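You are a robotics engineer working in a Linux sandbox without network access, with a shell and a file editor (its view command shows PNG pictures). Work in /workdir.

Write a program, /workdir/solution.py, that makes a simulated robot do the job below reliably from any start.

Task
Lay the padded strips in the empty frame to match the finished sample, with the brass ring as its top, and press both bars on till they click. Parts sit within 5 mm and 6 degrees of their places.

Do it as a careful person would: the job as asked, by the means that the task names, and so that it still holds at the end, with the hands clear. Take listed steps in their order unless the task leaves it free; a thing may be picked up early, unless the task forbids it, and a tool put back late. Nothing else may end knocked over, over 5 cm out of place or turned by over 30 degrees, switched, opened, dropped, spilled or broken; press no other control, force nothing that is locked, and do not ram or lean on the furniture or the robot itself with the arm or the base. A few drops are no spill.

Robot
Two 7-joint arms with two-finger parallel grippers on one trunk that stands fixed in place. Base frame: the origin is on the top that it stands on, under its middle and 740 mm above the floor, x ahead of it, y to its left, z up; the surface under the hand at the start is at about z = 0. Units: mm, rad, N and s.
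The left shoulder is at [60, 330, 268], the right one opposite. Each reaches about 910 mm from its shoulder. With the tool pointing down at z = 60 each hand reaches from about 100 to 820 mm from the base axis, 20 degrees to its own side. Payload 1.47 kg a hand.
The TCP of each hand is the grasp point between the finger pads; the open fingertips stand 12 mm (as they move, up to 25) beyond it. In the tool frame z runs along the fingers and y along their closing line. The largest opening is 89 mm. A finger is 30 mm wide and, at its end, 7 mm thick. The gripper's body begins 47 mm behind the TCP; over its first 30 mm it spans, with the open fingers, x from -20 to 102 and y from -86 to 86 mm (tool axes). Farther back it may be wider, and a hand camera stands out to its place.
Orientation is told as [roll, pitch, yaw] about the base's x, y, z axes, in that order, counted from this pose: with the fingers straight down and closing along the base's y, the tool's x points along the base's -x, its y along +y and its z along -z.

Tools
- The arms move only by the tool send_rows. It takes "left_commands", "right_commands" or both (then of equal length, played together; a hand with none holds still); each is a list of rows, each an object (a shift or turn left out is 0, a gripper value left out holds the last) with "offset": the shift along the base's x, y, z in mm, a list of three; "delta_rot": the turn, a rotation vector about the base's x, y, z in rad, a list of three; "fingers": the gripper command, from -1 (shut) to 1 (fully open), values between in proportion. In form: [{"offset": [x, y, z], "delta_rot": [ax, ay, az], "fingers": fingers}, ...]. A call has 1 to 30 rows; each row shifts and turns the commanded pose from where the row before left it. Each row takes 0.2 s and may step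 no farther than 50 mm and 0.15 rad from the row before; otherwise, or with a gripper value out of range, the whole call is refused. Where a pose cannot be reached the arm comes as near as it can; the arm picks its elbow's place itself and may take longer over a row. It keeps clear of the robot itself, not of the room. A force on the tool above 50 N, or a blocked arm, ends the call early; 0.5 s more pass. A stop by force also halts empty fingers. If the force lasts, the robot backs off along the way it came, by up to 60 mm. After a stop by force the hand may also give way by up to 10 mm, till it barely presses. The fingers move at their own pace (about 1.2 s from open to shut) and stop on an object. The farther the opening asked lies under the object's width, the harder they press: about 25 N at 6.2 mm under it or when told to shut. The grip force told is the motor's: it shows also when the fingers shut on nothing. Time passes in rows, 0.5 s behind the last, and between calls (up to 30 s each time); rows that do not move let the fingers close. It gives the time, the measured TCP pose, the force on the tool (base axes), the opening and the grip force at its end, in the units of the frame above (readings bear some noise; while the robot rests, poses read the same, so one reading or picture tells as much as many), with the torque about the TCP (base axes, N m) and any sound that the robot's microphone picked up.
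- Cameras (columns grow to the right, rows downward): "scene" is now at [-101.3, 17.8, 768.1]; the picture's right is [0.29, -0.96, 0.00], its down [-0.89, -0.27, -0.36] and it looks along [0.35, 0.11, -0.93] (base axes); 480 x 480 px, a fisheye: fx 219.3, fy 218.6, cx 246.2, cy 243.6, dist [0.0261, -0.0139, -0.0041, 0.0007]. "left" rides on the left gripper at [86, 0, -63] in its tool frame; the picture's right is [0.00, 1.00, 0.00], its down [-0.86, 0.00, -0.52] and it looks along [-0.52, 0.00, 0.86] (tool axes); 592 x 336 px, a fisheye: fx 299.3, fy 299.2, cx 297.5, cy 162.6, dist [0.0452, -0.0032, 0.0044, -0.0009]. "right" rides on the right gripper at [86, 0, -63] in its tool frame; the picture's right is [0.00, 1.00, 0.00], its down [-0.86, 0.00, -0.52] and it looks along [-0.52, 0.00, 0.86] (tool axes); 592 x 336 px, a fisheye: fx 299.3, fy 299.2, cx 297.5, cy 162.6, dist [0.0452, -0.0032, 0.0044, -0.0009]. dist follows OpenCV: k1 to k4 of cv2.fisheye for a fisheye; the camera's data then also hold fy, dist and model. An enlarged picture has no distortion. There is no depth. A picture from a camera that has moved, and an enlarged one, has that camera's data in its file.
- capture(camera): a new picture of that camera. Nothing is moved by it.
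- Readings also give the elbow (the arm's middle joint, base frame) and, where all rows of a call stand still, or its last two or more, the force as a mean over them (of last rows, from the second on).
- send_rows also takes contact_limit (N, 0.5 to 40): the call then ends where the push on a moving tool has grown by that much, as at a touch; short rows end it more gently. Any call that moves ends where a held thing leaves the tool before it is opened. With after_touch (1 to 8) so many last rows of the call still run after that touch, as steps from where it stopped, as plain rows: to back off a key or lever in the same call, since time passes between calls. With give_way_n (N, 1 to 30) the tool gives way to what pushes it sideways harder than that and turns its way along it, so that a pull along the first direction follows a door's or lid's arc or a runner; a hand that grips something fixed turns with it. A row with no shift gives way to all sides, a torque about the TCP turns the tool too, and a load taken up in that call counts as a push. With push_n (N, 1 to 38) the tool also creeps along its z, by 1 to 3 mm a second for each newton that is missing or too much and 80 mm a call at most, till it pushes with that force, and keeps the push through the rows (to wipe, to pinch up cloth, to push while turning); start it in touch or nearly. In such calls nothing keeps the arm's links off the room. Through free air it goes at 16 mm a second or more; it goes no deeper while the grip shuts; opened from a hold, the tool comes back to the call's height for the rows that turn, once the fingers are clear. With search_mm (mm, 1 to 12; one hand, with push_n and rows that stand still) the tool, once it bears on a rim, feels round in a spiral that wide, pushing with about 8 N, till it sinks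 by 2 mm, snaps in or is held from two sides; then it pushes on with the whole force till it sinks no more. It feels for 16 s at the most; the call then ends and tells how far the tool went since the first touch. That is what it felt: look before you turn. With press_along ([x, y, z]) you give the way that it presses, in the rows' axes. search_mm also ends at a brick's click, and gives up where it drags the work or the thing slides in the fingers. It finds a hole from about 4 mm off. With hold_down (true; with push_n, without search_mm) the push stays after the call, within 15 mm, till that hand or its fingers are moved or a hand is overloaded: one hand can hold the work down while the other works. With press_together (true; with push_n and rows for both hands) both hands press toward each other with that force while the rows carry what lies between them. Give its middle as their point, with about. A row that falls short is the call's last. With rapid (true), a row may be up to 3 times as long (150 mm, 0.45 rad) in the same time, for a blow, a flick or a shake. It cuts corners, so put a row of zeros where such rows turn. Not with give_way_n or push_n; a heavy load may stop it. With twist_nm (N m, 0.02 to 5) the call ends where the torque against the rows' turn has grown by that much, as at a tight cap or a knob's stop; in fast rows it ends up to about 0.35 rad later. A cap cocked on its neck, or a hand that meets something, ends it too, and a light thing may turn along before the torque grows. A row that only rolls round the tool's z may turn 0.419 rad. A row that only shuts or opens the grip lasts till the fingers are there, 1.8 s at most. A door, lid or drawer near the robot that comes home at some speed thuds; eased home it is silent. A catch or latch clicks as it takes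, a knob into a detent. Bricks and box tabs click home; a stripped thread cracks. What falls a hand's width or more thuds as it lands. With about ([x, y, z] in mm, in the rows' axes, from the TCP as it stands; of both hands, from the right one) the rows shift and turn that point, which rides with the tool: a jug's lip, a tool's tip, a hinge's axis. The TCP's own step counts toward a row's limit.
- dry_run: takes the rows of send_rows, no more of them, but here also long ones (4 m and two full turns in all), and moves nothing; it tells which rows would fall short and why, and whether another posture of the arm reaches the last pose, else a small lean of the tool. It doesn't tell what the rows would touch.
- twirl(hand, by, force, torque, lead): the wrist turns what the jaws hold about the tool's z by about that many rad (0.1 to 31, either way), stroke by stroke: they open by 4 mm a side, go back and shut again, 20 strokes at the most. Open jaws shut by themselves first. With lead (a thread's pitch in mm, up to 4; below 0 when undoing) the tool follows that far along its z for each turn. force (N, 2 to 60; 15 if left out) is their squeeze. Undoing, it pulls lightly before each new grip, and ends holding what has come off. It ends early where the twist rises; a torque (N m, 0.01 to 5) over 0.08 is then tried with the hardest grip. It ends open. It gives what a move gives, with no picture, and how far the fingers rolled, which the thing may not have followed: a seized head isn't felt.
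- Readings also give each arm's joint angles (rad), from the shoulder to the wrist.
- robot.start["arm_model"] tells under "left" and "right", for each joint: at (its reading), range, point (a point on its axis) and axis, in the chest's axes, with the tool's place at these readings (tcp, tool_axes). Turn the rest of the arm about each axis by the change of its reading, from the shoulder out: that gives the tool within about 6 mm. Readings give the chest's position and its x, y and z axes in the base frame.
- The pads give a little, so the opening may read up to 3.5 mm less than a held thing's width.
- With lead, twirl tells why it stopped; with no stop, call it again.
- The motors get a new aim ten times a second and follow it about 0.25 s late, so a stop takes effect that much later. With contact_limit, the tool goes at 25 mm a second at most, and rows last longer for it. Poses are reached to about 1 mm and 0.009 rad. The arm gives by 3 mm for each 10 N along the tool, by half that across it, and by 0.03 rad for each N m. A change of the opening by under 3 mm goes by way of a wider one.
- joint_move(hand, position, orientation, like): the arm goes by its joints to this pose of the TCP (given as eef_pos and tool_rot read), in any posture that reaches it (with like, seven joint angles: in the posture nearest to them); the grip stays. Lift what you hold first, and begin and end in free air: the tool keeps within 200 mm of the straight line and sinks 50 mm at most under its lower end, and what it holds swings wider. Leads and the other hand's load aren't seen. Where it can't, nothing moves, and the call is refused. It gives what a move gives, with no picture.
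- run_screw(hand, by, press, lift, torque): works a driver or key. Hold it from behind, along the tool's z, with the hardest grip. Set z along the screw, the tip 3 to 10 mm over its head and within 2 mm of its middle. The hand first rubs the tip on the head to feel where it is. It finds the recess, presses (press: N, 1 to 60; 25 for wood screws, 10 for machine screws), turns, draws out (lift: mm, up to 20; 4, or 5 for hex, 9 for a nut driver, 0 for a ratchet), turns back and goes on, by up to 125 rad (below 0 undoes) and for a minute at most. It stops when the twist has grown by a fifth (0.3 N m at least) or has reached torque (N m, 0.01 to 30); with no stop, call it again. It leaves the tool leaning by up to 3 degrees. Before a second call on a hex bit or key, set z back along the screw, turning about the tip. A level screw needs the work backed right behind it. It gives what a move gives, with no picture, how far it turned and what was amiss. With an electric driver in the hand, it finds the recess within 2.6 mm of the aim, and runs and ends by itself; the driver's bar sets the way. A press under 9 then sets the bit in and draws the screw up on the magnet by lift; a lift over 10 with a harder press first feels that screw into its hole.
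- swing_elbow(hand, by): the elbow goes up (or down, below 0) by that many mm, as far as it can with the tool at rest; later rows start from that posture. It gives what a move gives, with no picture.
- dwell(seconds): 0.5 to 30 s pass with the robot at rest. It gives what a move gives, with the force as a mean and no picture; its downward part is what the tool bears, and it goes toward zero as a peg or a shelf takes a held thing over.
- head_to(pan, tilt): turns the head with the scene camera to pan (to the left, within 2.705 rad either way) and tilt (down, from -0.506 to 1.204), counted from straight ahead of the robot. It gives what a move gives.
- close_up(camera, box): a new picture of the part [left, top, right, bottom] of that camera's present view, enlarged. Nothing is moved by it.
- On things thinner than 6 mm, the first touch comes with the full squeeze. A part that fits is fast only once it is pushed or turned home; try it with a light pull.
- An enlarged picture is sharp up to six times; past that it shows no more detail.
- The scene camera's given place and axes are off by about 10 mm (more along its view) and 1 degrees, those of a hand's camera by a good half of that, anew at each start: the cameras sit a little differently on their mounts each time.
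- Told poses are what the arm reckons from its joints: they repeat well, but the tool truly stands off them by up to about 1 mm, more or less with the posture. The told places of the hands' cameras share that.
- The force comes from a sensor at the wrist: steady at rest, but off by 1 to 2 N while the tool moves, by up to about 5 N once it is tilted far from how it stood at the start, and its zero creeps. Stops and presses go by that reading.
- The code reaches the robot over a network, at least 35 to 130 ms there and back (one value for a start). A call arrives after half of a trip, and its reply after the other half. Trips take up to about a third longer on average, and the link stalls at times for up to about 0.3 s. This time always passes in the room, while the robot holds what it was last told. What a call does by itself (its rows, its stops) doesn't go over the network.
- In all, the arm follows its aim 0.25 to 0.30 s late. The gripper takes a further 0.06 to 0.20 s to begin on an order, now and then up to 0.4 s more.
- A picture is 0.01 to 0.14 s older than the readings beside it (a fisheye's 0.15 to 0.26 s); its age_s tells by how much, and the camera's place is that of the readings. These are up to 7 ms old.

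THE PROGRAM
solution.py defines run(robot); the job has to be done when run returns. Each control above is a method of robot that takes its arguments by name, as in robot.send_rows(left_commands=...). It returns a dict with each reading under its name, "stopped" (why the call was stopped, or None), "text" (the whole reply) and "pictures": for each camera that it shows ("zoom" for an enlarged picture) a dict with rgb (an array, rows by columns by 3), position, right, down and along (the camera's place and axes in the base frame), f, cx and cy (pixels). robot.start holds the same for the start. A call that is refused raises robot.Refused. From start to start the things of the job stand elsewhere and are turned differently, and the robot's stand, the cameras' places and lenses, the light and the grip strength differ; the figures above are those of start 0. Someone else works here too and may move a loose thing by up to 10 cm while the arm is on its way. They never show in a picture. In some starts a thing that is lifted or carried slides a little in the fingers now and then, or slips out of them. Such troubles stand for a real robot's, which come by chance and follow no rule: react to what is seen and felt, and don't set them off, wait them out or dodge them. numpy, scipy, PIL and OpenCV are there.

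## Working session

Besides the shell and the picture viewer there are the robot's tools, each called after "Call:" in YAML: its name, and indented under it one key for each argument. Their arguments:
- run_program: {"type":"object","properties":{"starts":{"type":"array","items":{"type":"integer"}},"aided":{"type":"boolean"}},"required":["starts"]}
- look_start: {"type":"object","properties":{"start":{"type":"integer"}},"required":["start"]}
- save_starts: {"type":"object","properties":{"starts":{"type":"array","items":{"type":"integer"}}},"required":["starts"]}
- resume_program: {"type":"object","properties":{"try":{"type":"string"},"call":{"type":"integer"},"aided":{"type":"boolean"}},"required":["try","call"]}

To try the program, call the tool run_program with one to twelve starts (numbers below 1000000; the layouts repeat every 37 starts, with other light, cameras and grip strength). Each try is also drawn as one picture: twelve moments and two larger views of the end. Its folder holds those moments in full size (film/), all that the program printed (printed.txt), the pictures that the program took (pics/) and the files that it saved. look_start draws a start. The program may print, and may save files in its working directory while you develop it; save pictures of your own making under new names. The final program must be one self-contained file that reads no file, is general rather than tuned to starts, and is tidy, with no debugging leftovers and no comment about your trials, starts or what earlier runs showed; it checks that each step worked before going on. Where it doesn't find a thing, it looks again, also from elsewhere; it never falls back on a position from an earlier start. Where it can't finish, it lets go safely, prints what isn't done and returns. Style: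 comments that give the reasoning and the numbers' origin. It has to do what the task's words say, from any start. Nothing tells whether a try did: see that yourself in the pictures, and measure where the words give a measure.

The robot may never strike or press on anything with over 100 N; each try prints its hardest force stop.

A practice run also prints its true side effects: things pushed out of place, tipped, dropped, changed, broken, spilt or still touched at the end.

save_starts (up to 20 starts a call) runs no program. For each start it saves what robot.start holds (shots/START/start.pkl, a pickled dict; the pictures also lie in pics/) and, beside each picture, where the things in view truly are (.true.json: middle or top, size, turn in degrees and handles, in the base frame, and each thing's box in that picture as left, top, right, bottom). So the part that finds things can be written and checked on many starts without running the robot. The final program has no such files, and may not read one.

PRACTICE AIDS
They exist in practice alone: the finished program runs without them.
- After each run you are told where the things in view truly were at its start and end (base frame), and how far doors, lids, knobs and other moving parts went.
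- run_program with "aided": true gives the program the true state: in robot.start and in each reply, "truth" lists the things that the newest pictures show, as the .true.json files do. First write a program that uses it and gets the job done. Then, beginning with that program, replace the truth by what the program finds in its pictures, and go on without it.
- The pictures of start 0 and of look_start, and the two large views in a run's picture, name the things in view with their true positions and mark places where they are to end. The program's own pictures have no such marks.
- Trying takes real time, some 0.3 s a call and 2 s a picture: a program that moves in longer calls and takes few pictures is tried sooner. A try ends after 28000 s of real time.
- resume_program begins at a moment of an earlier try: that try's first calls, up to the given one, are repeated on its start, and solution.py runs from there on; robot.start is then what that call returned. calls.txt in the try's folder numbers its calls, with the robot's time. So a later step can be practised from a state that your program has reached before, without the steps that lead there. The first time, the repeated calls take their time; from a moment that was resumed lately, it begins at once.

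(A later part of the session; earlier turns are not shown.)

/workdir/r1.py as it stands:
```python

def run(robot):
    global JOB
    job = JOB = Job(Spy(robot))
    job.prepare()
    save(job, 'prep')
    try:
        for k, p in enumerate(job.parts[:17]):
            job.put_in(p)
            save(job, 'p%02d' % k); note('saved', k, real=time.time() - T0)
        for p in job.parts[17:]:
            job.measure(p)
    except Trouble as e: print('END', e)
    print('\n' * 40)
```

```bash
cd /workdir && wc -l src/*.py r1.py && cat src/a_base.py src/b_arm.py
```

```text
  153 src/a_base.py
  307 src/b_arm.py
  293 src/c_see.py
  263 src/d_chart.py
  690 src/e_job.py
   76 src/z_debug.py
   14 r1.py
 1796 total
"""Lays a log-cabin patchwork of padded strips in a frame and presses its two bars on.

Units are mm, rad, N and s; places are in the robot's base frame unless a name says otherwise.

The frame has about a millimetre of play, while the arm stops up to a millimetre off its aim.
So no strip is aimed straight into its slot: each is held by its top edge, lowered a little
off its place, slid against what already lies there, and only then let go.
"""
import itertools
from dataclasses import dataclass

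import cv2
import numpy as np
from scipy.ndimage import gaussian_filter
from scipy.optimize import linear_sum_assignment, minimize
from scipy.sparse.csgraph import dijkstra
from scipy.spatial.transform import Rotation

X, Y, Z = np.eye(3)
HANDS = ("left", "right")

# The tool's axes with the fingers straight down and no turn, as the task defines them.
DOWN = np.diag([-1.0, 1.0, -1.0])


class Trouble(Exception):
    """A step didn't work; the caller looks again and tries another way."""


# ---------------------------------------------------------------------------- geometry

def turn(axis, angle):
    """The rotation matrix about a unit axis."""
    return cv2.Rodrigues(np.asarray(axis, float) * angle)[0]


def rotvec(R):
    return Rotation.from_matrix(R).as_rotvec()


def unit(v):
    return v / np.linalg.norm(v, axis=-1, keepdims=True)


def wrap(angle):
    return (angle + np.pi) % (2 * np.pi) - np.pi


class Pose:
    """A place p and axes R (as columns)."""

    def __init__(self, p=(0, 0, 0), R=None):
        self.p = np.array(p, float)
        self.R = np.eye(3) if R is None else np.array(R, float)

    @staticmethod
    def flat(x, y, z, yaw):
        return Pose((x, y, z), turn(Z, yaw))

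    def __matmul__(self, other):
        return Pose(self(other.p), self.R @ other.R)

    def __call__(self, points):
        return np.asarray(points, float) @ self.R.T + self.p

    def inv(self):
        return Pose(-self.R.T @ self.p, self.R.T)

    def shifted(self, by):
        return Pose(self.p + by, self.R)

    def nudged(self, six):
        """Shifted along and turned about its own axes."""
        return self @ Pose(six[:3], turn(six[3:], 1.0))

    @property
    def yaw(self):
        return np.arctan2(self.R[1, 0], self.R[0, 0])


def box_points(low, high, count=2):
    """A grid through a box; with count 2, its corners."""
    return np.array(list(itertools.product(*np.linspace(low, high, count).T)))


# Directions all round, which stand for a ball's surface.
BALL = unit(box_points((-1, -1, -1), (1, 1, 1), 4))


def box_distance(points, low, high):
    """Signed distance of points from a box that lies along their axes."""
    d = np.maximum(np.subtract(low, points), np.subtract(points, high))
    return np.linalg.norm(np.maximum(d, 0), axis=-1) + np.minimum(d.max(-1), 0)


def solve(residuals, x, spread, rounds=3, noise=0.5):
    """Gauss-Newton from x that heeds little what lies far out (Cauchy weights).

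    Each unknown is believed to lie within its spread of zero. Errors along an edge go
    together, so all the points count only as much as 40 independent ones would.
    """
    x, spread = np.array(x, float), np.asarray(spread, float)
    for _ in range(rounds):
        r = residuals(x)
        J = np.stack([(residuals(x + step) - r) / 1e-3 for step in np.diag(spread * 1e-3)], 1)
        scale = max(noise, np.median(np.abs(r))) * 2
        w = 40 / len(r) / noise ** 2 / (1 + (r / scale) ** 2)
        x -= spread * np.linalg.solve(J.T * w @ J + np.eye(len(x)), J.T * w @ r + x / spread)
    return x


# ---------------------------------------------------------------------------- the parts

# Sizes measured on the parts; heights count from the table.
WIDE, HIGH, SQUARE = 20.0, 18.0, 32.0   # a strip's width and height; the middle patch's side
FLOOR, RAIL = 6.0, 14.0                 # the frame's felt and the top of its rails
INNER, OUTER = 96.6, 112.4              # half the frame's width inside and outside its rails
RING = 126.0                            # from the frame's middle to the ring's
PEG_ALONG, PEG_ACROSS = 82.0, 104.5     # the four pegs, on the ring's rail and the one opposite
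BAR = (225.0, 26.0, 15.0)               # a bar's length, its cap's width, its height
STEM, CAP = 14.0, 5.0                   # the width of a bar's stem and its cap's thickness
CLUTTER = 36.0                          # nothing loose on the table stands higher


class Part:
    """A strip or a bar. Its own x runs along it, its z toward its padded face or cap."""

    def __init__(self, colour, size, slot):
        self.colour, self.size, self.slot = colour, np.array(size, float), slot
        self.half = self.size / 2
        self.is_bar = colour == "brown"
        self.pose = None       # where it was last seen
        self.done = False
        x, y, z = self.half
        if self.is_bar:
            self.vertices = np.vstack([box_points((-x, -y, z - CAP), (x, y, z)),
                                       box_points((-x, -STEM / 2, -z), (x, STEM / 2, -z))[::2]])
        else:
            # The padding rounds every edge by 3 mm except those of the flat backing.
            quarter = [(1, 0, 0), (0.87, 0.5, 0), (0.5, 0.87, 0), (0, 1, 0)]
            dome = [(0.87, 0, 0.5), (0.5, 0, 0.87), (0, 0.87, 0.5), (0, 0.5, 0.87),
                    (0.58, 0.58, 0.58), (0, 0, 1)]
            corner = np.vstack([self.half - 3 + 3 * np.array(quarter + dome),
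                                (x - 3, y - 3, -z) + 3 * np.array(quarter)])
            self.vertices = np.vstack([corner * (i, j, 1) for i in (1, -1) for j in (1, -1)])

    def __str__(self):
        return "a bar" if self.is_bar else f"the {self.colour} piece of {self.size[0]:.0f} mm"

    def resting(self, x, y, R, ground):
        """Its pose with the axes R when it rests on the ground."""
        return Pose((x, y, ground - (self.vertices @ R[2]).min()), R)


# ---------------------------------------------------------------------------- the arms

# Straight up, an arm is out of the other's way and hides little from the scene camera.
PARKED = np.array([0.8, -0.1, 0.0, 0.6, 0.0, 0.5, 0.0])

# The links as chains of balls, read off pictures of the arm standing straight up:
# the joint that carries it, from, to (from the shoulder, y toward the other arm) and radius.
LINKS = [(1, (0, 0, 0), (0, 10, 0), 55), (2, (0, 75, 0), (0, 60, 100), 52),
         (2, (0, 60, 100), (0, 0, 170), 50), (3, (0, 0, 170), (52, 0, 293), 52),
         (4, (52, -70, 293), (-25, -65, 320), 48), (4, (-25, -65, 320), (-25, -30, 430), 46),
         (4, (-25, -30, 430), (-25, 0, 500), 46), (5, (-25, 0, 500), (-25, -10, 635), 45),
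         (5, (-25, -10, 635), (-25, -50, 635), 45), (6, (-25, 0, 635), (-101, 0, 635), 45),
         (6, (-101, 0, 635), (-101, 0, 740), 42)]


def chain(a, b, radius):
    """Balls (x, y, z, radius) along a line, no farther apart than their radius."""
    count = int(np.linalg.norm(np.subtract(b, a)) / radius) + 2
    return np.linspace((*a, radius), (*b, radius), count)


# The scene camera's pole, with its foot and the bracket above that.
POLE = np.vstack([chain((0, 0, 5), (0, 0, 30), 48), chain((0, 0, 60), (0, 0, 100), 30),
                  chain((-50, 0, 102), (45, 0, 102), 26), chain((0, 0, 120), (-130, 0, 760), 22)])


def fingertip(opening):
    """How far the tips stand beyond the TCP: each finger swings on a link of 55 mm."""
    return np.sqrt(55 ** 2 - ((opening - 18) / 2) ** 2) - 30.04


def hand_balls(opening):
    """The gripper with its camera as balls in the tool's axes."""
    tip, y = fingertip(opening), opening / 2
    balls = [(0, 0, -75, 35), (0, 0, -110, 40), (88, 0, -68, 18), (55, 0, -85, 20),
             (-38, 0, -90, 20)]
    for s in (1, -1):
        balls += [(x, s * (y + 3.5), tip - 3.5, 3.5) for x in (-11.5, 0, 11.5)]
        balls += [(x, s * (y + 7), tip - 24, 7) for x in (-8, 8)]
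        balls += [(0, s * (y + 14), tip - 45, 14), (0, s * (y + 26), -50, 16)]
    return np.array(balls, float)


def ball_gaps(a, b):
    """For each set of balls in a, the least gap to any ball in b."""
    apart = np.sqrt(np.maximum((a[..., :3] ** 2).sum(-1)[..., None] + (b[:, :3] ** 2).sum(-1)
                               - 2 * a[..., :3] @ b[:, :3].T, 0))
    return (apart - a[..., 3:] - b[:, 3]).min((-1, -2))


def box_gaps(balls, boxes):
    """For each set of balls, the least gap to any of the boxes (pose, low, high)."""
    gaps = [(box_distance(pose.inv()(balls[..., :3]), low, high) - balls[..., 3]).min(-1)
            for pose, low, high in boxes]
    return np.min(gaps + [np.full(balls.shape[:-2], 1e3)], 0)


class Arm:
    """One arm: what it can reach, what it would meet, and its moves."""

    def __init__(self, robot, hand, readings, furniture):
        self.robot, self.hand, self.readings, self.furniture = robot, hand, readings, furniture
        model = robot.start["arm_model"][hand]
        chest = Pose(robot.start["chest position"], np.array(robot.start["chest axes"]).T)
        self.limits = np.array(model["range"]).T
        self.points, self.axes = chest(model["point"]), unit(np.array(model["axis"]) @ chest.R.T)
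        self.tcp = chest @ Pose(model["tcp"], np.array(model["tool_axes"]).T)
        # The model is told for the start's angles; move it to where all angles are zero.
        R, p = self.links(-np.array([model["at"]]))
        self.points = np.einsum("ijk,ik->ij", R[0, :7], self.points) + p[0, :7]
        self.axes = np.einsum("ijk,ik->ij", R[0, :7], self.axes)
        self.tcp = Pose(p[0, 7], R[0, 7]) @ self.tcp
        self.shoulder = self.points[0]
        inward = (1, -np.sign(self.shoulder[1]), 1)
        chains = [chain(self.shoulder + np.multiply(a, inward),
                        self.shoulder + np.multiply(b, inward), r) for _, a, b, r in LINKS]
        self.link_balls = np.vstack(chains)
        self.link_of = np.concatenate([[link[0]] * len(c) for link, c in zip(LINKS, chains)])
        self.column = np.vstack([chain(self.shoulder * (1, 1, 0), self.shoulder, 52),
                                 (*self.shoulder[:2], -30, 75)])
        self.other = None
        self.mount = np.zeros(6)      # the correction of its camera's told place
        self.tip_error = 0.0          # how much farther its tips reach than the camera says
        self.load = np.zeros((0, 4))  # what it carries, as balls in the tool's axes
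        self.aim = self.pose          # the pose last commanded; rows count from there

    @property
    def pose(self):
        R = Rotation.from_euler("xyz", self.readings[self.hand + "_tool_rot"]).as_matrix()
        return Pose(self.readings[self.hand + "_eef_pos"], R @ DOWN)

    @property
    def q(self):
        return np.array(self.readings[self.hand + "_joint angles"])

    @property
    def opening(self):
        return float(np.clip(self.readings[self.hand + "_gripper_width"], 0, 89))

    @property
    def force(self):
        return np.array(self.readings[self.hand + "_ft_force"])

    def links(self, q):
        """How each link is turned and shifted from the zero posture, for many postures."""
        R, p = [np.tile(np.eye(3), (len(q), 1, 1))], [np.zeros((len(q), 3))]
        for point, axis, angle in zip(self.points, self.axes, q.T):
            K, angle = np.cross(np.eye(3), axis), angle[:, None, None]
            step = np.eye(3) + np.sin(angle) * K + (1 - np.cos(angle)) * (K @ K)
            p.append(p[-1] + np.einsum("nij,nj->ni", R[-1], point - step @ point))
            R.append(R[-1] @ step)
        return np.stack(R, 1), np.stack(p, 1)

    def tool_at(self, q):
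        R, p = self.links(q[None])
        return Pose(p[0, 7], R[0, 7]) @ self.tcp

    def postures(self, poses):
        """Joint angles for each pose with the elbow upright, and whether they reach it well."""
        goal_p, goal_R = np.array([t.p for t in poses]), np.array([t.R for t in poses])
        out = goal_p - 200 * goal_R[:, :, 2] - self.shoulder
        bearing = np.arctan2(out[:, 1], out[:, 0])
        yaw = np.arctan2(-goal_R[:, 0, 1], goal_R[:, 1, 1])
        q = np.tile([0, 0.3, 0, 1.8, 0, 1.0, 0], (len(poses), 1))
        q[:, 0], q[:, 6] = np.sign(self.axes[0, 2]) * np.array([bearing,
                                                                wrap(np.pi - yaw + bearing)])
        for _ in range(22):
            R, p = self.links(q)
            tcp = R[:, 7] @ self.tcp.p + p[:, 7]
            twist = np.cross(R[:, 7] @ self.tcp.R, goal_R, axis=1).sum(2) / 2
            error = np.hstack([(goal_p - tcp) / 300, twist])
            axes = np.einsum("nijk,ik->nij", R[:, :7], self.axes)
            levers = tcp[:, None] - np.einsum("nijk,ik->nij", R[:, :7], self.points) - p[:, :7]
            Jt = np.concatenate([np.cross(axes, levers) / 300, axes], 2)
            Jt[:, 2] = 0
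            step = (Jt @ np.linalg.solve(Jt.transpose(0, 2, 1) @ Jt + 1e-3 * np.eye(6),
                                         error[..., None]))[..., 0]
            q += step / np.maximum(np.abs(step).max(1, keepdims=True) / 0.4, 1)
        q[:, 6] = wrap(q[:, 6])
        # Close to a joint's end or with a straight arm, rows make the elbow swing far out.
        room = np.minimum(q - self.limits[0], self.limits[1] - q)
        return q, ((np.abs(error).max(1) < 1e-3) & (room.min(1) > 0.12) & (room[:, 6] > 0.2)
                   & (q[:, 3] > 0.62) & (np.abs(q[:, 4]) < 2))

    def balls(self, q, opening, load=None):
        """The balls of the links and those of the hand with its load, for many postures."""
        R, p = self.links(q)
        hand = np.vstack([hand_balls(opening), self.load if load is None else load])
        links = np.einsum("nijk,ik->nij", R[:, self.link_of], self.link_balls[:, :3])
        in_hand = self.tcp(hand[:, :3]) @ R[:, 7].transpose(0, 2, 1) + p[:, 7:]
        return [np.dstack([centres, np.tile(radii, (len(q), 1))]) for centres, radii in
                ((links + p[:, self.link_of], self.link_balls[:, 3]), (in_hand, hand[:, 3]))]

    def body(self, q=None):
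        links, hand = self.balls((self.q if q is None else q)[None], self.opening)
        return np.vstack([self.column, links[0], hand[0]])

    def clearance(self, q, opening, load=None):
        """The gap to the furniture and to the robot itself, with the other arm parked."""
        links, hand = self.balls(q, opening, load)
        moving = np.concatenate([links, hand], 1)
        forearm = np.concatenate([links[:, self.link_of >= 5], hand], 1)
        # The walls are known from the scene camera only, to about 15 mm.
        return np.min([box_gaps(moving, self.furniture) - 10, ball_gaps(forearm, self.column),
                       ball_gaps(moving, np.vstack([POLE, self.other.body(PARKED)])),
                       (links[..., 2] - links[..., 3]).min(1) - CLUTTER], 0)

    def feasible(self, poses, opening, load=None):
        q, reached = self.postures(poses)
        gaps = np.full(len(q), -1e3)
        if reached.any():
            gaps[reached] = self.clearance(q[reached], opening, load)
        return q, gaps

    def call(self, control, **arguments):
        try:
            reply = getattr(self.robot, control)(**arguments)
        except self.robot.Refused as why:
            raise Trouble(f"{control} was refused: {why}") from None
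        self.readings.update(reply)
        return reply

    def move(self, *poses, opening=None, step=30.0, **options):
        """In straight lines through the poses, step mm a row; the fingers move meanwhile."""
        rows, last = [], self.aim
        for pose in poses:
            shift, twist = pose.p - last.p, rotvec(pose.R @ last.R.T)
            count = int(max(np.linalg.norm(shift) / step, np.linalg.norm(twist) / 0.1)) + 1
            rows += [{"offset": (shift / count).tolist(), "delta_rot": (twist / count).tolist()}
                     for _ in range(count)]
            last = pose
        if opening is not None:
            rows[0]["fingers"] = opening / 44.5 - 1
        reply = self.call("send_rows", **{self.hand + "_commands": rows}, **options)
        strayed = np.linalg.norm(self.pose.p - last.p) > 4
        self.aim = self.pose if reply["stopped"] or strayed else last
        if not options and (reply["stopped"] or strayed):
            raise Trouble(f"the {self.hand} arm fell short: {reply['stopped']}")
        return reply

    def feel(self, pose, newtons=4.0):
        """Slowly to the pose, stopping at a touch; tells whether it got there freely."""
        reply = self.move(pose, step=5.0, contact_limit=newtons)
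        return not reply["stopped"] and np.linalg.norm(self.pose.p - pose.p) < 3

    def settle(self, pose, within=0.35):
        """The joints stick about a millimetre short of their aim, so it aims past by the miss."""
        rest = self.force
        for _ in range(3):
            shift, twist = pose.p - self.pose.p, rotvec(pose.R @ self.pose.R.T)
            if (max(np.abs(shift).max(), 80 * np.abs(twist).max()) < within
                    or np.linalg.norm(self.force - rest) > 5):
                break
            self.move(Pose(self.aim.p + shift, turn(twist, 1.0) @ self.aim.R))

    def grip(self, opening):
        self.call("send_rows", **{self.hand + "_commands": [{"fingers": opening / 44.5 - 1}]})

    def passable(self, a, b):
        """Whether the joints can go straight from a to b, no nearer to things than at its ends."""
        q = np.linspace(a, b, int(np.abs(b - a).max() / 0.04) + 2)
        gaps, hand = self.clearance(q, self.opening), self.balls(q, self.opening)[1]
        heights = (hand[..., 2] - hand[..., 3]).min(1)
        R, p = self.links(q)
        tcp = R[:, 7] @ self.tcp.p + p[:, 7]
        # The last two are joint_move's own bounds of 200 and 50 mm, with a margin.
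        return (gaps.min() > min(15, gaps[0], gaps[-1]) - 2
                and heights.min() > min(CLUTTER + 10, heights[0], heights[-1]) - 2
                and np.linalg.norm(tcp - np.linspace(tcp[0], tcp[-1], len(q)), axis=1).max() < 180
                and tcp[:, 2].min() > min(tcp[0, 2], tcp[-1, 2]) - 40)

    def route(self, goal):
        """The postures on the quickest free way to goal; low ways are preferred."""
        start = self.q
        if self.passable(start, goal):
            return [goal]
        poses = []
        for share in (0, 0.33, 0.5, 0.67, 1):
            tool = self.tool_at(start + share * (goal - start))
            out = (tool.p - self.shoulder) * (1, 1, 0)
            R = turn(Z, np.arctan2(-tool.R[0, 1], tool.R[1, 1])) @ DOWN
            for z, pull in itertools.product((125, 210, 360), (0, 1)):
                p = tool.p + pull * (380 * unit(out) - out)
                poses.append(Pose((p[0], p[1], z), R))
        q, gaps = self.feasible(poses, self.opening)
        nodes = np.vstack([start, goal, PARKED, q[gaps > 10]])
        heights = np.array([self.tool_at(n).p[2] for n in nodes])
        # Seconds at 0.8 rad/s and one for each stop; a dropped part falls less from a low way.
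        cost = np.abs(nodes[:, None] - nodes).max(-1) / 0.8 + 1 + heights / 200
        checked = set()
        while True:
            total, before = dijkstra(cost, indices=0, return_predecessors=True)
            if np.isinf(total[1]):
                raise Trouble(f"the {self.hand} arm finds no free way")
            way = [1]
            while way[0]:
                way.insert(0, before[way[0]])
            for leg in zip(way, way[1:]):
                if leg not in checked and not self.passable(*nodes[list(leg)]):
                    cost[leg] = np.inf
                    break
                checked.add(leg)
            else:
                return list(nodes[way[1:]])

    def joint_move(self, q, pose=None):
        pose = pose or self.tool_at(q)
        rpy = Rotation.from_matrix(pose.R @ DOWN).as_euler("xyz")
        reply = self.call("joint_move", hand=self.hand, position=pose.p.tolist(),
                          orientation=rpy.tolist(), like=q.tolist())
        self.aim = self.pose if reply["stopped"] else pose
        if reply["stopped"]:
            raise Trouble(f"the {self.hand} arm was stopped: {reply['stopped']}")

    def park(self):
        if np.abs(self.q - PARKED)[:6].max() > 0.25:
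            for q in self.route(np.append(PARKED[:6], self.q[6] / 2)):
                self.joint_move(q)

    def travel(self, pose):
        """To the pose through free air, once the other arm is out of the way."""
        self.other.park()
        q, reached = self.postures([pose])
        if not reached[0]:
            raise Trouble(f"the {self.hand} arm can't reach {pose.p.round()}")
        way = self.route(q[0])
        for via in way[:-1]:
            self.joint_move(via)
        self.joint_move(way[-1], pose)

    def look(self, box=None):
        """A picture from the hand, without what the fingers and the robot's own body hide."""
        # A picture is up to 0.26 s old, so the arm must have stood still for that long.
        self.call("dwell", seconds=0.5)
        if box:
            picture = self.robot.close_up(camera=self.hand, box=box)["pictures"]["zoom"]
        else:
            picture = self.robot.capture(camera=self.hand)["pictures"][self.hand]
        view = View(picture, self.mount)
        y, tip = self.opening / 2, fingertip(self.opening)
        for s, (x, thick, back) in itertools.product((1, -1), ((16, 9, -1), (16, 19, 16),
                                                               (18, 30, 36), (20, 45, 52))):
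            view.block_box(self.pose, (-x, s * (y - 0.5), -45), (x, s * (y + thick), tip - back))
        body = np.vstack([POLE, self.column, self.other.column])
        view.block_balls(body[:, :3], body[:, 3])
        return view
```

```bash
cd /workdir && cat src/c_see.py
```

```text
# ---------------------------------------------------------------------------- seeing

# Colours as log(R/G), log(B/G) and log G, less those of the table's wood in the same picture:
# that takes out each camera's cast and exposure. Measured on the parts' upper faces.
CLOTHS = {"red": (0.78, 0.30, -0.77), "orange": (0.61, -0.03, -0.41), "pink": (0.21, 0.36, -0.12),
          "yellow": (-0.02, -0.56, 0.10), "green": (-0.60, -0.13, -0.19),
          "teal": (-0.78, 0.29, -0.24), "blue": (-0.40, 0.71, -0.41),
          "cream": (-0.12, 0.13, 0.23), "white": (-0.19, 0.29, 0.36)}
PALETTE = {**CLOTHS, "brown": (0.08, 0.07, -0.49), "wood": (0, 0, 0), "tray": (-0.22, 0.30, -0.45)}
BACKING = (-0.12, 0.20, 0.0)
# The two pale cloths are hardly told from the backing but by their checks, this many mm apart.
CHECKS = {"white": 5.05, "cream": 6.1}
GREY = np.array(CLOTHS["white"][:2])


def colour_cost(colour, known, shade=0.35):
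    """How unlike a known colour each pixel is, as minus a log likelihood.

    Shade and glare wash a colour out toward grey and change its brightness, but keep its hue,
    so the hue is held to most strictly.
    """
    strength = np.linalg.norm(known[:2] - GREY)
    u = (known[:2] - GREY) / strength if strength > 0.1 else unit(-GREY)
    a, b = colour[..., 0] - known[0], colour[..., 1] - known[1]
    along, across = 0.04 + 0.2 * strength, 0.025 + 0.05 * strength
    return (((a * u[0] + b * u[1]) / along) ** 2 + ((a * u[1] - b * u[0]) / across) ** 2
            + ((colour[..., 2] - known[2]) / shade) ** 2) / 2 + np.log(along * across)


def classify(colour):
    """For each name in the palette, how likely each pixel is to show that colour."""
    cost = np.stack([colour_cost(colour, known) for known in PALETTE.values()]).astype(np.float32)
    odds = np.exp(cost.min(0) - cost)
    return dict(zip(PALETTE, odds / odds.sum(0)))


def sample(image, uv):
    uv = uv.astype(np.float32)
    grid = uv if uv.ndim == 3 else uv[None]
    out = cv2.remap(image, grid[..., 0], grid[..., 1], cv2.INTER_LINEAR,
                    borderMode=cv2.BORDER_REPLICATE)
    return out if uv.ndim == 3 else out[0]


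class View:
    """A picture with its camera; mount corrects where the camera is told to be."""

    def __init__(self, picture, mount=np.zeros(6)):
        self.rgb = picture["rgb"].astype(np.float32)
        axes = np.stack([picture[k] for k in ("right", "down", "along")], 1)
        self.told = Pose(picture["position"], Rotation.from_matrix(axes).as_matrix())
        self.pose = self.told.nudged(mount)
        self.f = np.array([picture["f"], picture.get("fy", picture["f"])])
        self.centre = np.array([picture["cx"], picture["cy"]])
        self.dist = picture.get("dist")
        self.clear = np.ones(self.rgb.shape[:2], np.float32)
        self.clear[[0, 1, -2, -1]] = self.clear[:, [0, 1, -2, -1]] = 0
        # The added 6 keeps the grain of dark pixels from swamping their ratios.
        log = np.log(cv2.GaussianBlur(self.rgb, (0, 0), 0.8) + 6)
        colour = np.stack([log[..., 0] - log[..., 1], log[..., 2] - log[..., 1], log[..., 1]], -1)
        self.colour = colour - self.wood(colour[::3, ::3].reshape(-1, 3))

    @staticmethod
    def wood(pixels):
        """The wood is the commonest bright colour whose blue lacks 1.5 times what its red gains."""
        a, b, light = pixels.T
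        near = (b < -0.15) & (b > -0.55) & (np.abs(a + 0.65 * b) < 0.08) & (light > 4.4)
        wood = np.array([0.2, -0.3, 4.9], np.float32)
        for _ in range(3):
            if near.sum() > 100:
                wood = np.median(pixels[near], 0)
            near = (np.hypot(a - wood[0], b - wood[1]) < 0.07) & (light > 4.4)
        return wood

    def project(self, points, pose=None):
        pose = pose or self.pose
        q = (points - pose.p) @ pose.R
        if self.dist is None:
            return self.centre + self.f * q[..., :2] / np.maximum(q[..., 2:], 1)
        r = np.hypot(q[..., 0], q[..., 1]) + 1e-9
        angle = np.arctan2(r, q[..., 2])
        bent = angle * np.polyval([*self.dist[::-1], 1], angle ** 2)
        return self.centre + self.f * q[..., :2] * (bent / r)[..., None]

    def shows(self, uv):
        return sample(self.clear, uv) > 0.9

    def pixels_per_mm(self, point):
        return self.f[0] / np.linalg.norm(point - self.pose.p)

    def block(self, points):
        """Leaves out what a convex body with these points hides."""
        points = points[unit(points - self.pose.p) @ self.pose.R[:, 2] > 0.15]
        if len(points) > 2:
            cv2.fillConvexPoly(self.clear, cv2.convexHull(self.project(points).astype(np.int32)), 0)

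    def block_box(self, pose, low, high):
        self.block(pose(box_points(low, high, 5)))

    def block_balls(self, centres, radii):
        for centre, radius in zip(centres, radii):
            self.block(centre + radius * BALL)

    def edges(self, like, uv, normal, reach):
        """Along each normal, the point within reach pixels where like falls from 1 to 0.

        Gives these points and how clear each fall is. The colours say which edge it is; the
        picture's own slope there says where it is, to a part of a pixel.
        """
        t = np.arange(-np.ceil(reach) - 5, np.ceil(reach) + 5.01, 0.5)
        line = uv[:, None] + t[None, :, None] * normal[:, None]
        aside = (normal[:, ::-1] * (1, -1))[:, None]
        total = np.cumsum(np.mean([sample(like, line + k * aside) for k in (-1.5, 0, 1.5)], 0), 1)
        rgb = np.mean([sample(self.rgb, line + k * aside) for k in (-1.5, 0, 1.5)], 0)
        i = np.arange(10, len(t) - 10)
        fall = (total[:, i - 1] - total[:, i - 9] - total[:, i + 8] + total[:, i]) / 8
        best = (fall * (1 - 0.3 * (t[i] / reach) ** 2)).argmax(1)
        rows = np.arange(len(uv))
        around = rgb[rows[:, None], i[best][:, None] + np.arange(-5, 6)]
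        slope = np.linalg.norm(around[:, 2:] - around[:, :-2], axis=-1)
        slope = np.maximum(slope - 0.5 * slope.max(1, keepdims=True), 0) + 1e-6
        found = t[i[best]] + 0.5 * slope @ np.arange(-4, 5) / slope.sum(1)
        return uv + found[:, None] * normal, fall[rows, best]


class Edges:
    """Points on a body's edges, matched with where one view shows those edges."""

    def __init__(self, view, like, pose, points, along, inward, reach):
        uv = view.project(pose(points))
        normal = unit(view.project(pose(points + 0.1 * along)) - uv)[:, ::-1] * (1, -1)
        inside = view.project(pose(points + 0.1 * inward)) - uv
        normal *= -np.sign((inside * normal).sum(1))[:, None]
        shown = view.shows(uv - 3 * normal) & view.shows(uv + 3 * normal)
        self.view, self.tried = view, points[shown]
        found, clear = view.edges(like, uv, normal, reach)
        good = shown & (clear > 0.3)
        self.points, self.found, self.normal = points[good], found[good], normal[good]

    def misses(self, pose, camera=None, stretch=1.0):
        uv = self.view.project(pose(self.points * (stretch, 1, 1)), camera)
        return ((uv - self.found) * self.normal).sum(1)

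    def support(self, pose, camera=None, stretch=1.0, beyond=0.0):
        """The share of the edges in view that were found about where the body has them.

        With beyond, only those count that lie farther than that from its middle along it.
        """
        allowed = max(1.5, 0.8 * self.view.pixels_per_mm(pose.p))
        close = np.exp(-(self.misses(pose, camera, stretch) / allowed) ** 2)
        return (close @ (np.abs(self.points[:, 0]) >= beyond)
                / max((np.abs(self.tried[:, 0]) >= beyond).sum(), 6))


def backing_stands_out(part, eye):
    return eye[2] < -part.half[2] and not part.is_bar and part.colour not in CHECKS


def silhouette(part, eye):
    """The edges that bound a part's coloured faces as seen from eye, in its own axes.

    Gives points on them, their directions, directions into the colour, and the whole outline.
    """
    rays = part.vertices - eye
    w = unit(-eye)
    u = unit(np.cross(w, np.eye(3)[np.abs(w).argmin()]))
    flat = np.stack([rays @ u, rays @ np.cross(w, u)], 1) / np.maximum(rays @ w, 1)[:, None]
    hull = part.vertices[cv2.convexHull(flat.astype(np.float32) * 1e3, returnPoints=False).ravel()]
    sides = [(a, b, -(a + b)) for a, b in zip(hull, np.roll(hull, 1, 0))]
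    x, y, z = part.half
    if backing_stands_out(part, eye):
        # The grey backing is in view: the colour ends at its near edges, not at its far ones.
        sides = [s for s in sides if max(s[0][2], s[1][2]) > 0.1 - z]
        for s in (1, -1):
            if s * eye[0] > x:
                sides.append((np.array([s * x, 3 - y, -z]), np.array([s * x, y - 3, -z]), Z))
            if s * eye[1] > y:
                sides.append((np.array([3 - x, s * y, -z]), np.array([x - 3, s * y, -z]), Z))
    rows = []
    for a, b, inward in sides:
        # Ends are short but alone tell the place along the part, so they are sampled closer.
        length = np.linalg.norm(b - a)
        count = int(min(length / 2, 6 + length / 8) + 0.4)
        rows += [(a + (b - a) * (k + 0.5) / count, (b - a) / length, unit(inward))
                 for k in range(count)]
    outline = np.concatenate([np.linspace(a, b, 6) for a, b in zip(hull, np.roll(hull, -1, 0))])
    return (*np.array(rows).transpose(1, 0, 2), outline)


def own_colours(view, part, pose):
    """How much each pixel looks like the inside of the part's outline rather than its surround."""
    eye = pose.inv()(view.pose.p)
    inside = np.zeros(view.clear.shape, np.uint8)
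    cv2.fillPoly(inside, [view.project(pose(silhouette(part, eye)[3])).round().astype(np.int32)], 1)
    if backing_stands_out(part, eye):
        backing = box_points(-part.half, part.half * (1, 1, -1), 5)
        cv2.fillConvexPoly(inside, cv2.convexHull(view.project(pose(backing)).astype(np.int32)), 0)
    band = max(5.0, 9 * view.pixels_per_mm(pose.p))
    away = cv2.distanceTransform(1 - inside, cv2.DIST_L2, 3)
    near = away < 2 * band + 8
    bins = np.clip((view.colour[near] + (1.2, 1.2, 2.4)) / (0.04, 0.04, 0.15), 0, (63, 63, 23))
    bins = np.ravel_multi_index(bins.astype(int).T, (64, 64, 24))

    def share(mask):
        count = np.bincount(bins[(mask & (view.clear > 0))[near]], minlength=64 * 64 * 24)
        return gaussian_filter(count.reshape(64, 64, 24) / np.float32(count.sum() + 1), 0.7,
                               truncate=3).ravel()[bins]

    own, other = share(cv2.erode(inside, np.ones((3, 3))) > 0), share((away > 1.5) & (away < band))
    like = np.zeros(inside.shape, np.float32)
    like[near] = own / (own + other + 2e-5)
    return like


def checked(view, part, pose, side):
    """How surely the padded face (side 1) or the backing (-1) shows the pale cloth's checks."""
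    along = np.arange(4 - part.half[0], part.half[0] - 4)
    grid = np.stack(np.broadcast_arrays(along[:, None], np.arange(-4, 5), side * part.half[2]), -1)
    uv = view.project(pose(grid))
    light = sample(view.colour, uv)[..., 2].mean(1)
    light = (light - gaussian_filter(light, 3)) * view.shows(uv).all(1)
    periods = np.arange(3, 12, 0.04)
    waves = np.abs(np.exp(2j * np.pi * along / periods[:, None]) @ light)
    peak = waves[np.abs(periods / CHECKS[part.colour] - 1) < 0.04].max()
    # Checks stand 4 to 10 times over the other periods; the backing's grain stays under 3.
    return np.clip((peak / (np.median(waves) + 1e-6) - 2.5) / 1.5, 0, 1)


def faces_agree(view, part, pose):
    """The share of what the view shows of the part that looks as those faces should."""
    eye = pose.inv()(view.pose.p)
    grid = box_points(2 - part.half, part.half - 2, 5)
    agree = total = 1e-3
    for axis, side in itertools.product(range(3), (1, -1)):
        points = grid[grid[:, axis] == grid[0, axis]]
        points[:, axis] = side * part.half[axis]
        facing = side * unit(eye - points)[:, axis]
        uv = view.project(pose(points))
        weight = view.shows(uv) * (facing > 0.2) * facing / part.size[axis]
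        if not weight.any():
            continue
        # Brightness says little here, as sides lie in shade and the hand casts its own.
        own, backing, wood = (colour_cost(sample(view.colour, uv), known, shade=3.0)
                              for known in (PALETTE[part.colour], BACKING, PALETTE["wood"]))
        if part.is_bar:
            right, weight = own < np.minimum(backing, wood) + 1, weight * (axis == 2)
        elif part.colour in CHECKS:
            right = 1.0 * (np.minimum(own, backing) < wood + 1)
            if axis == 2 and facing.mean() > 0.35:
                right *= 0.75 + 0.25 * side * (2 * checked(view, part, pose, side) - 1)
        elif (axis, side) == (2, -1):
            right = backing < own
        else:
            right = own < np.minimum(backing, wood) + 1
        agree, total = agree + weight @ right, total + weight.sum()
    return agree / total


@dataclass
class Fit:
    pose: Pose
    length: float = 0.0
    outline: float = 0.0    # the share of its outline that the views bear out
    ends: float = 0.0       # the same for its ends alone
    faces: float = 0.0      # the share of its faces that look right

    @property
    def score(self):
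        return self.outline * self.faces


def fit_part(views, part, guess, spread, reaches=(8, 4, 2), stretch=1e-4):
    """Fits the part's outline to the views, looking within each of reaches (mm) in turn.

    spread tells how far it may shift along and turn about its own axes from guess.
    """
    x = np.zeros(7)
    for reach in reaches:
        pose, matches = guess.nudged(x[:6]), []
        for view in views:
            points, along, inward, _ = silhouette(part, pose.inv()(view.pose.p))
            like = own_colours(view, part, pose)
            pixels = max(2.0, reach * view.pixels_per_mm(pose.p))
            matches.append(Edges(view, like, pose, points, along, inward, pixels))
        if sum(len(m.points) for m in matches) < 10:
            return Fit(guess)
        x = solve(lambda y: np.concatenate([m.misses(guess.nudged(y[:6]), stretch=1 + y[6])
                                            for m in matches]), x, (*spread, stretch))
    pose = guess.nudged(x[:6])
    shares = [(m.support(pose, None, 1 + x[6]), m.support(pose, None, 1 + x[6], part.half[0] - 1),
               faces_agree(m.view, part, pose)) for m in matches]
    return Fit(pose, part.size[0] * (1 + x[6]), *np.mean(shares, 0))
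```

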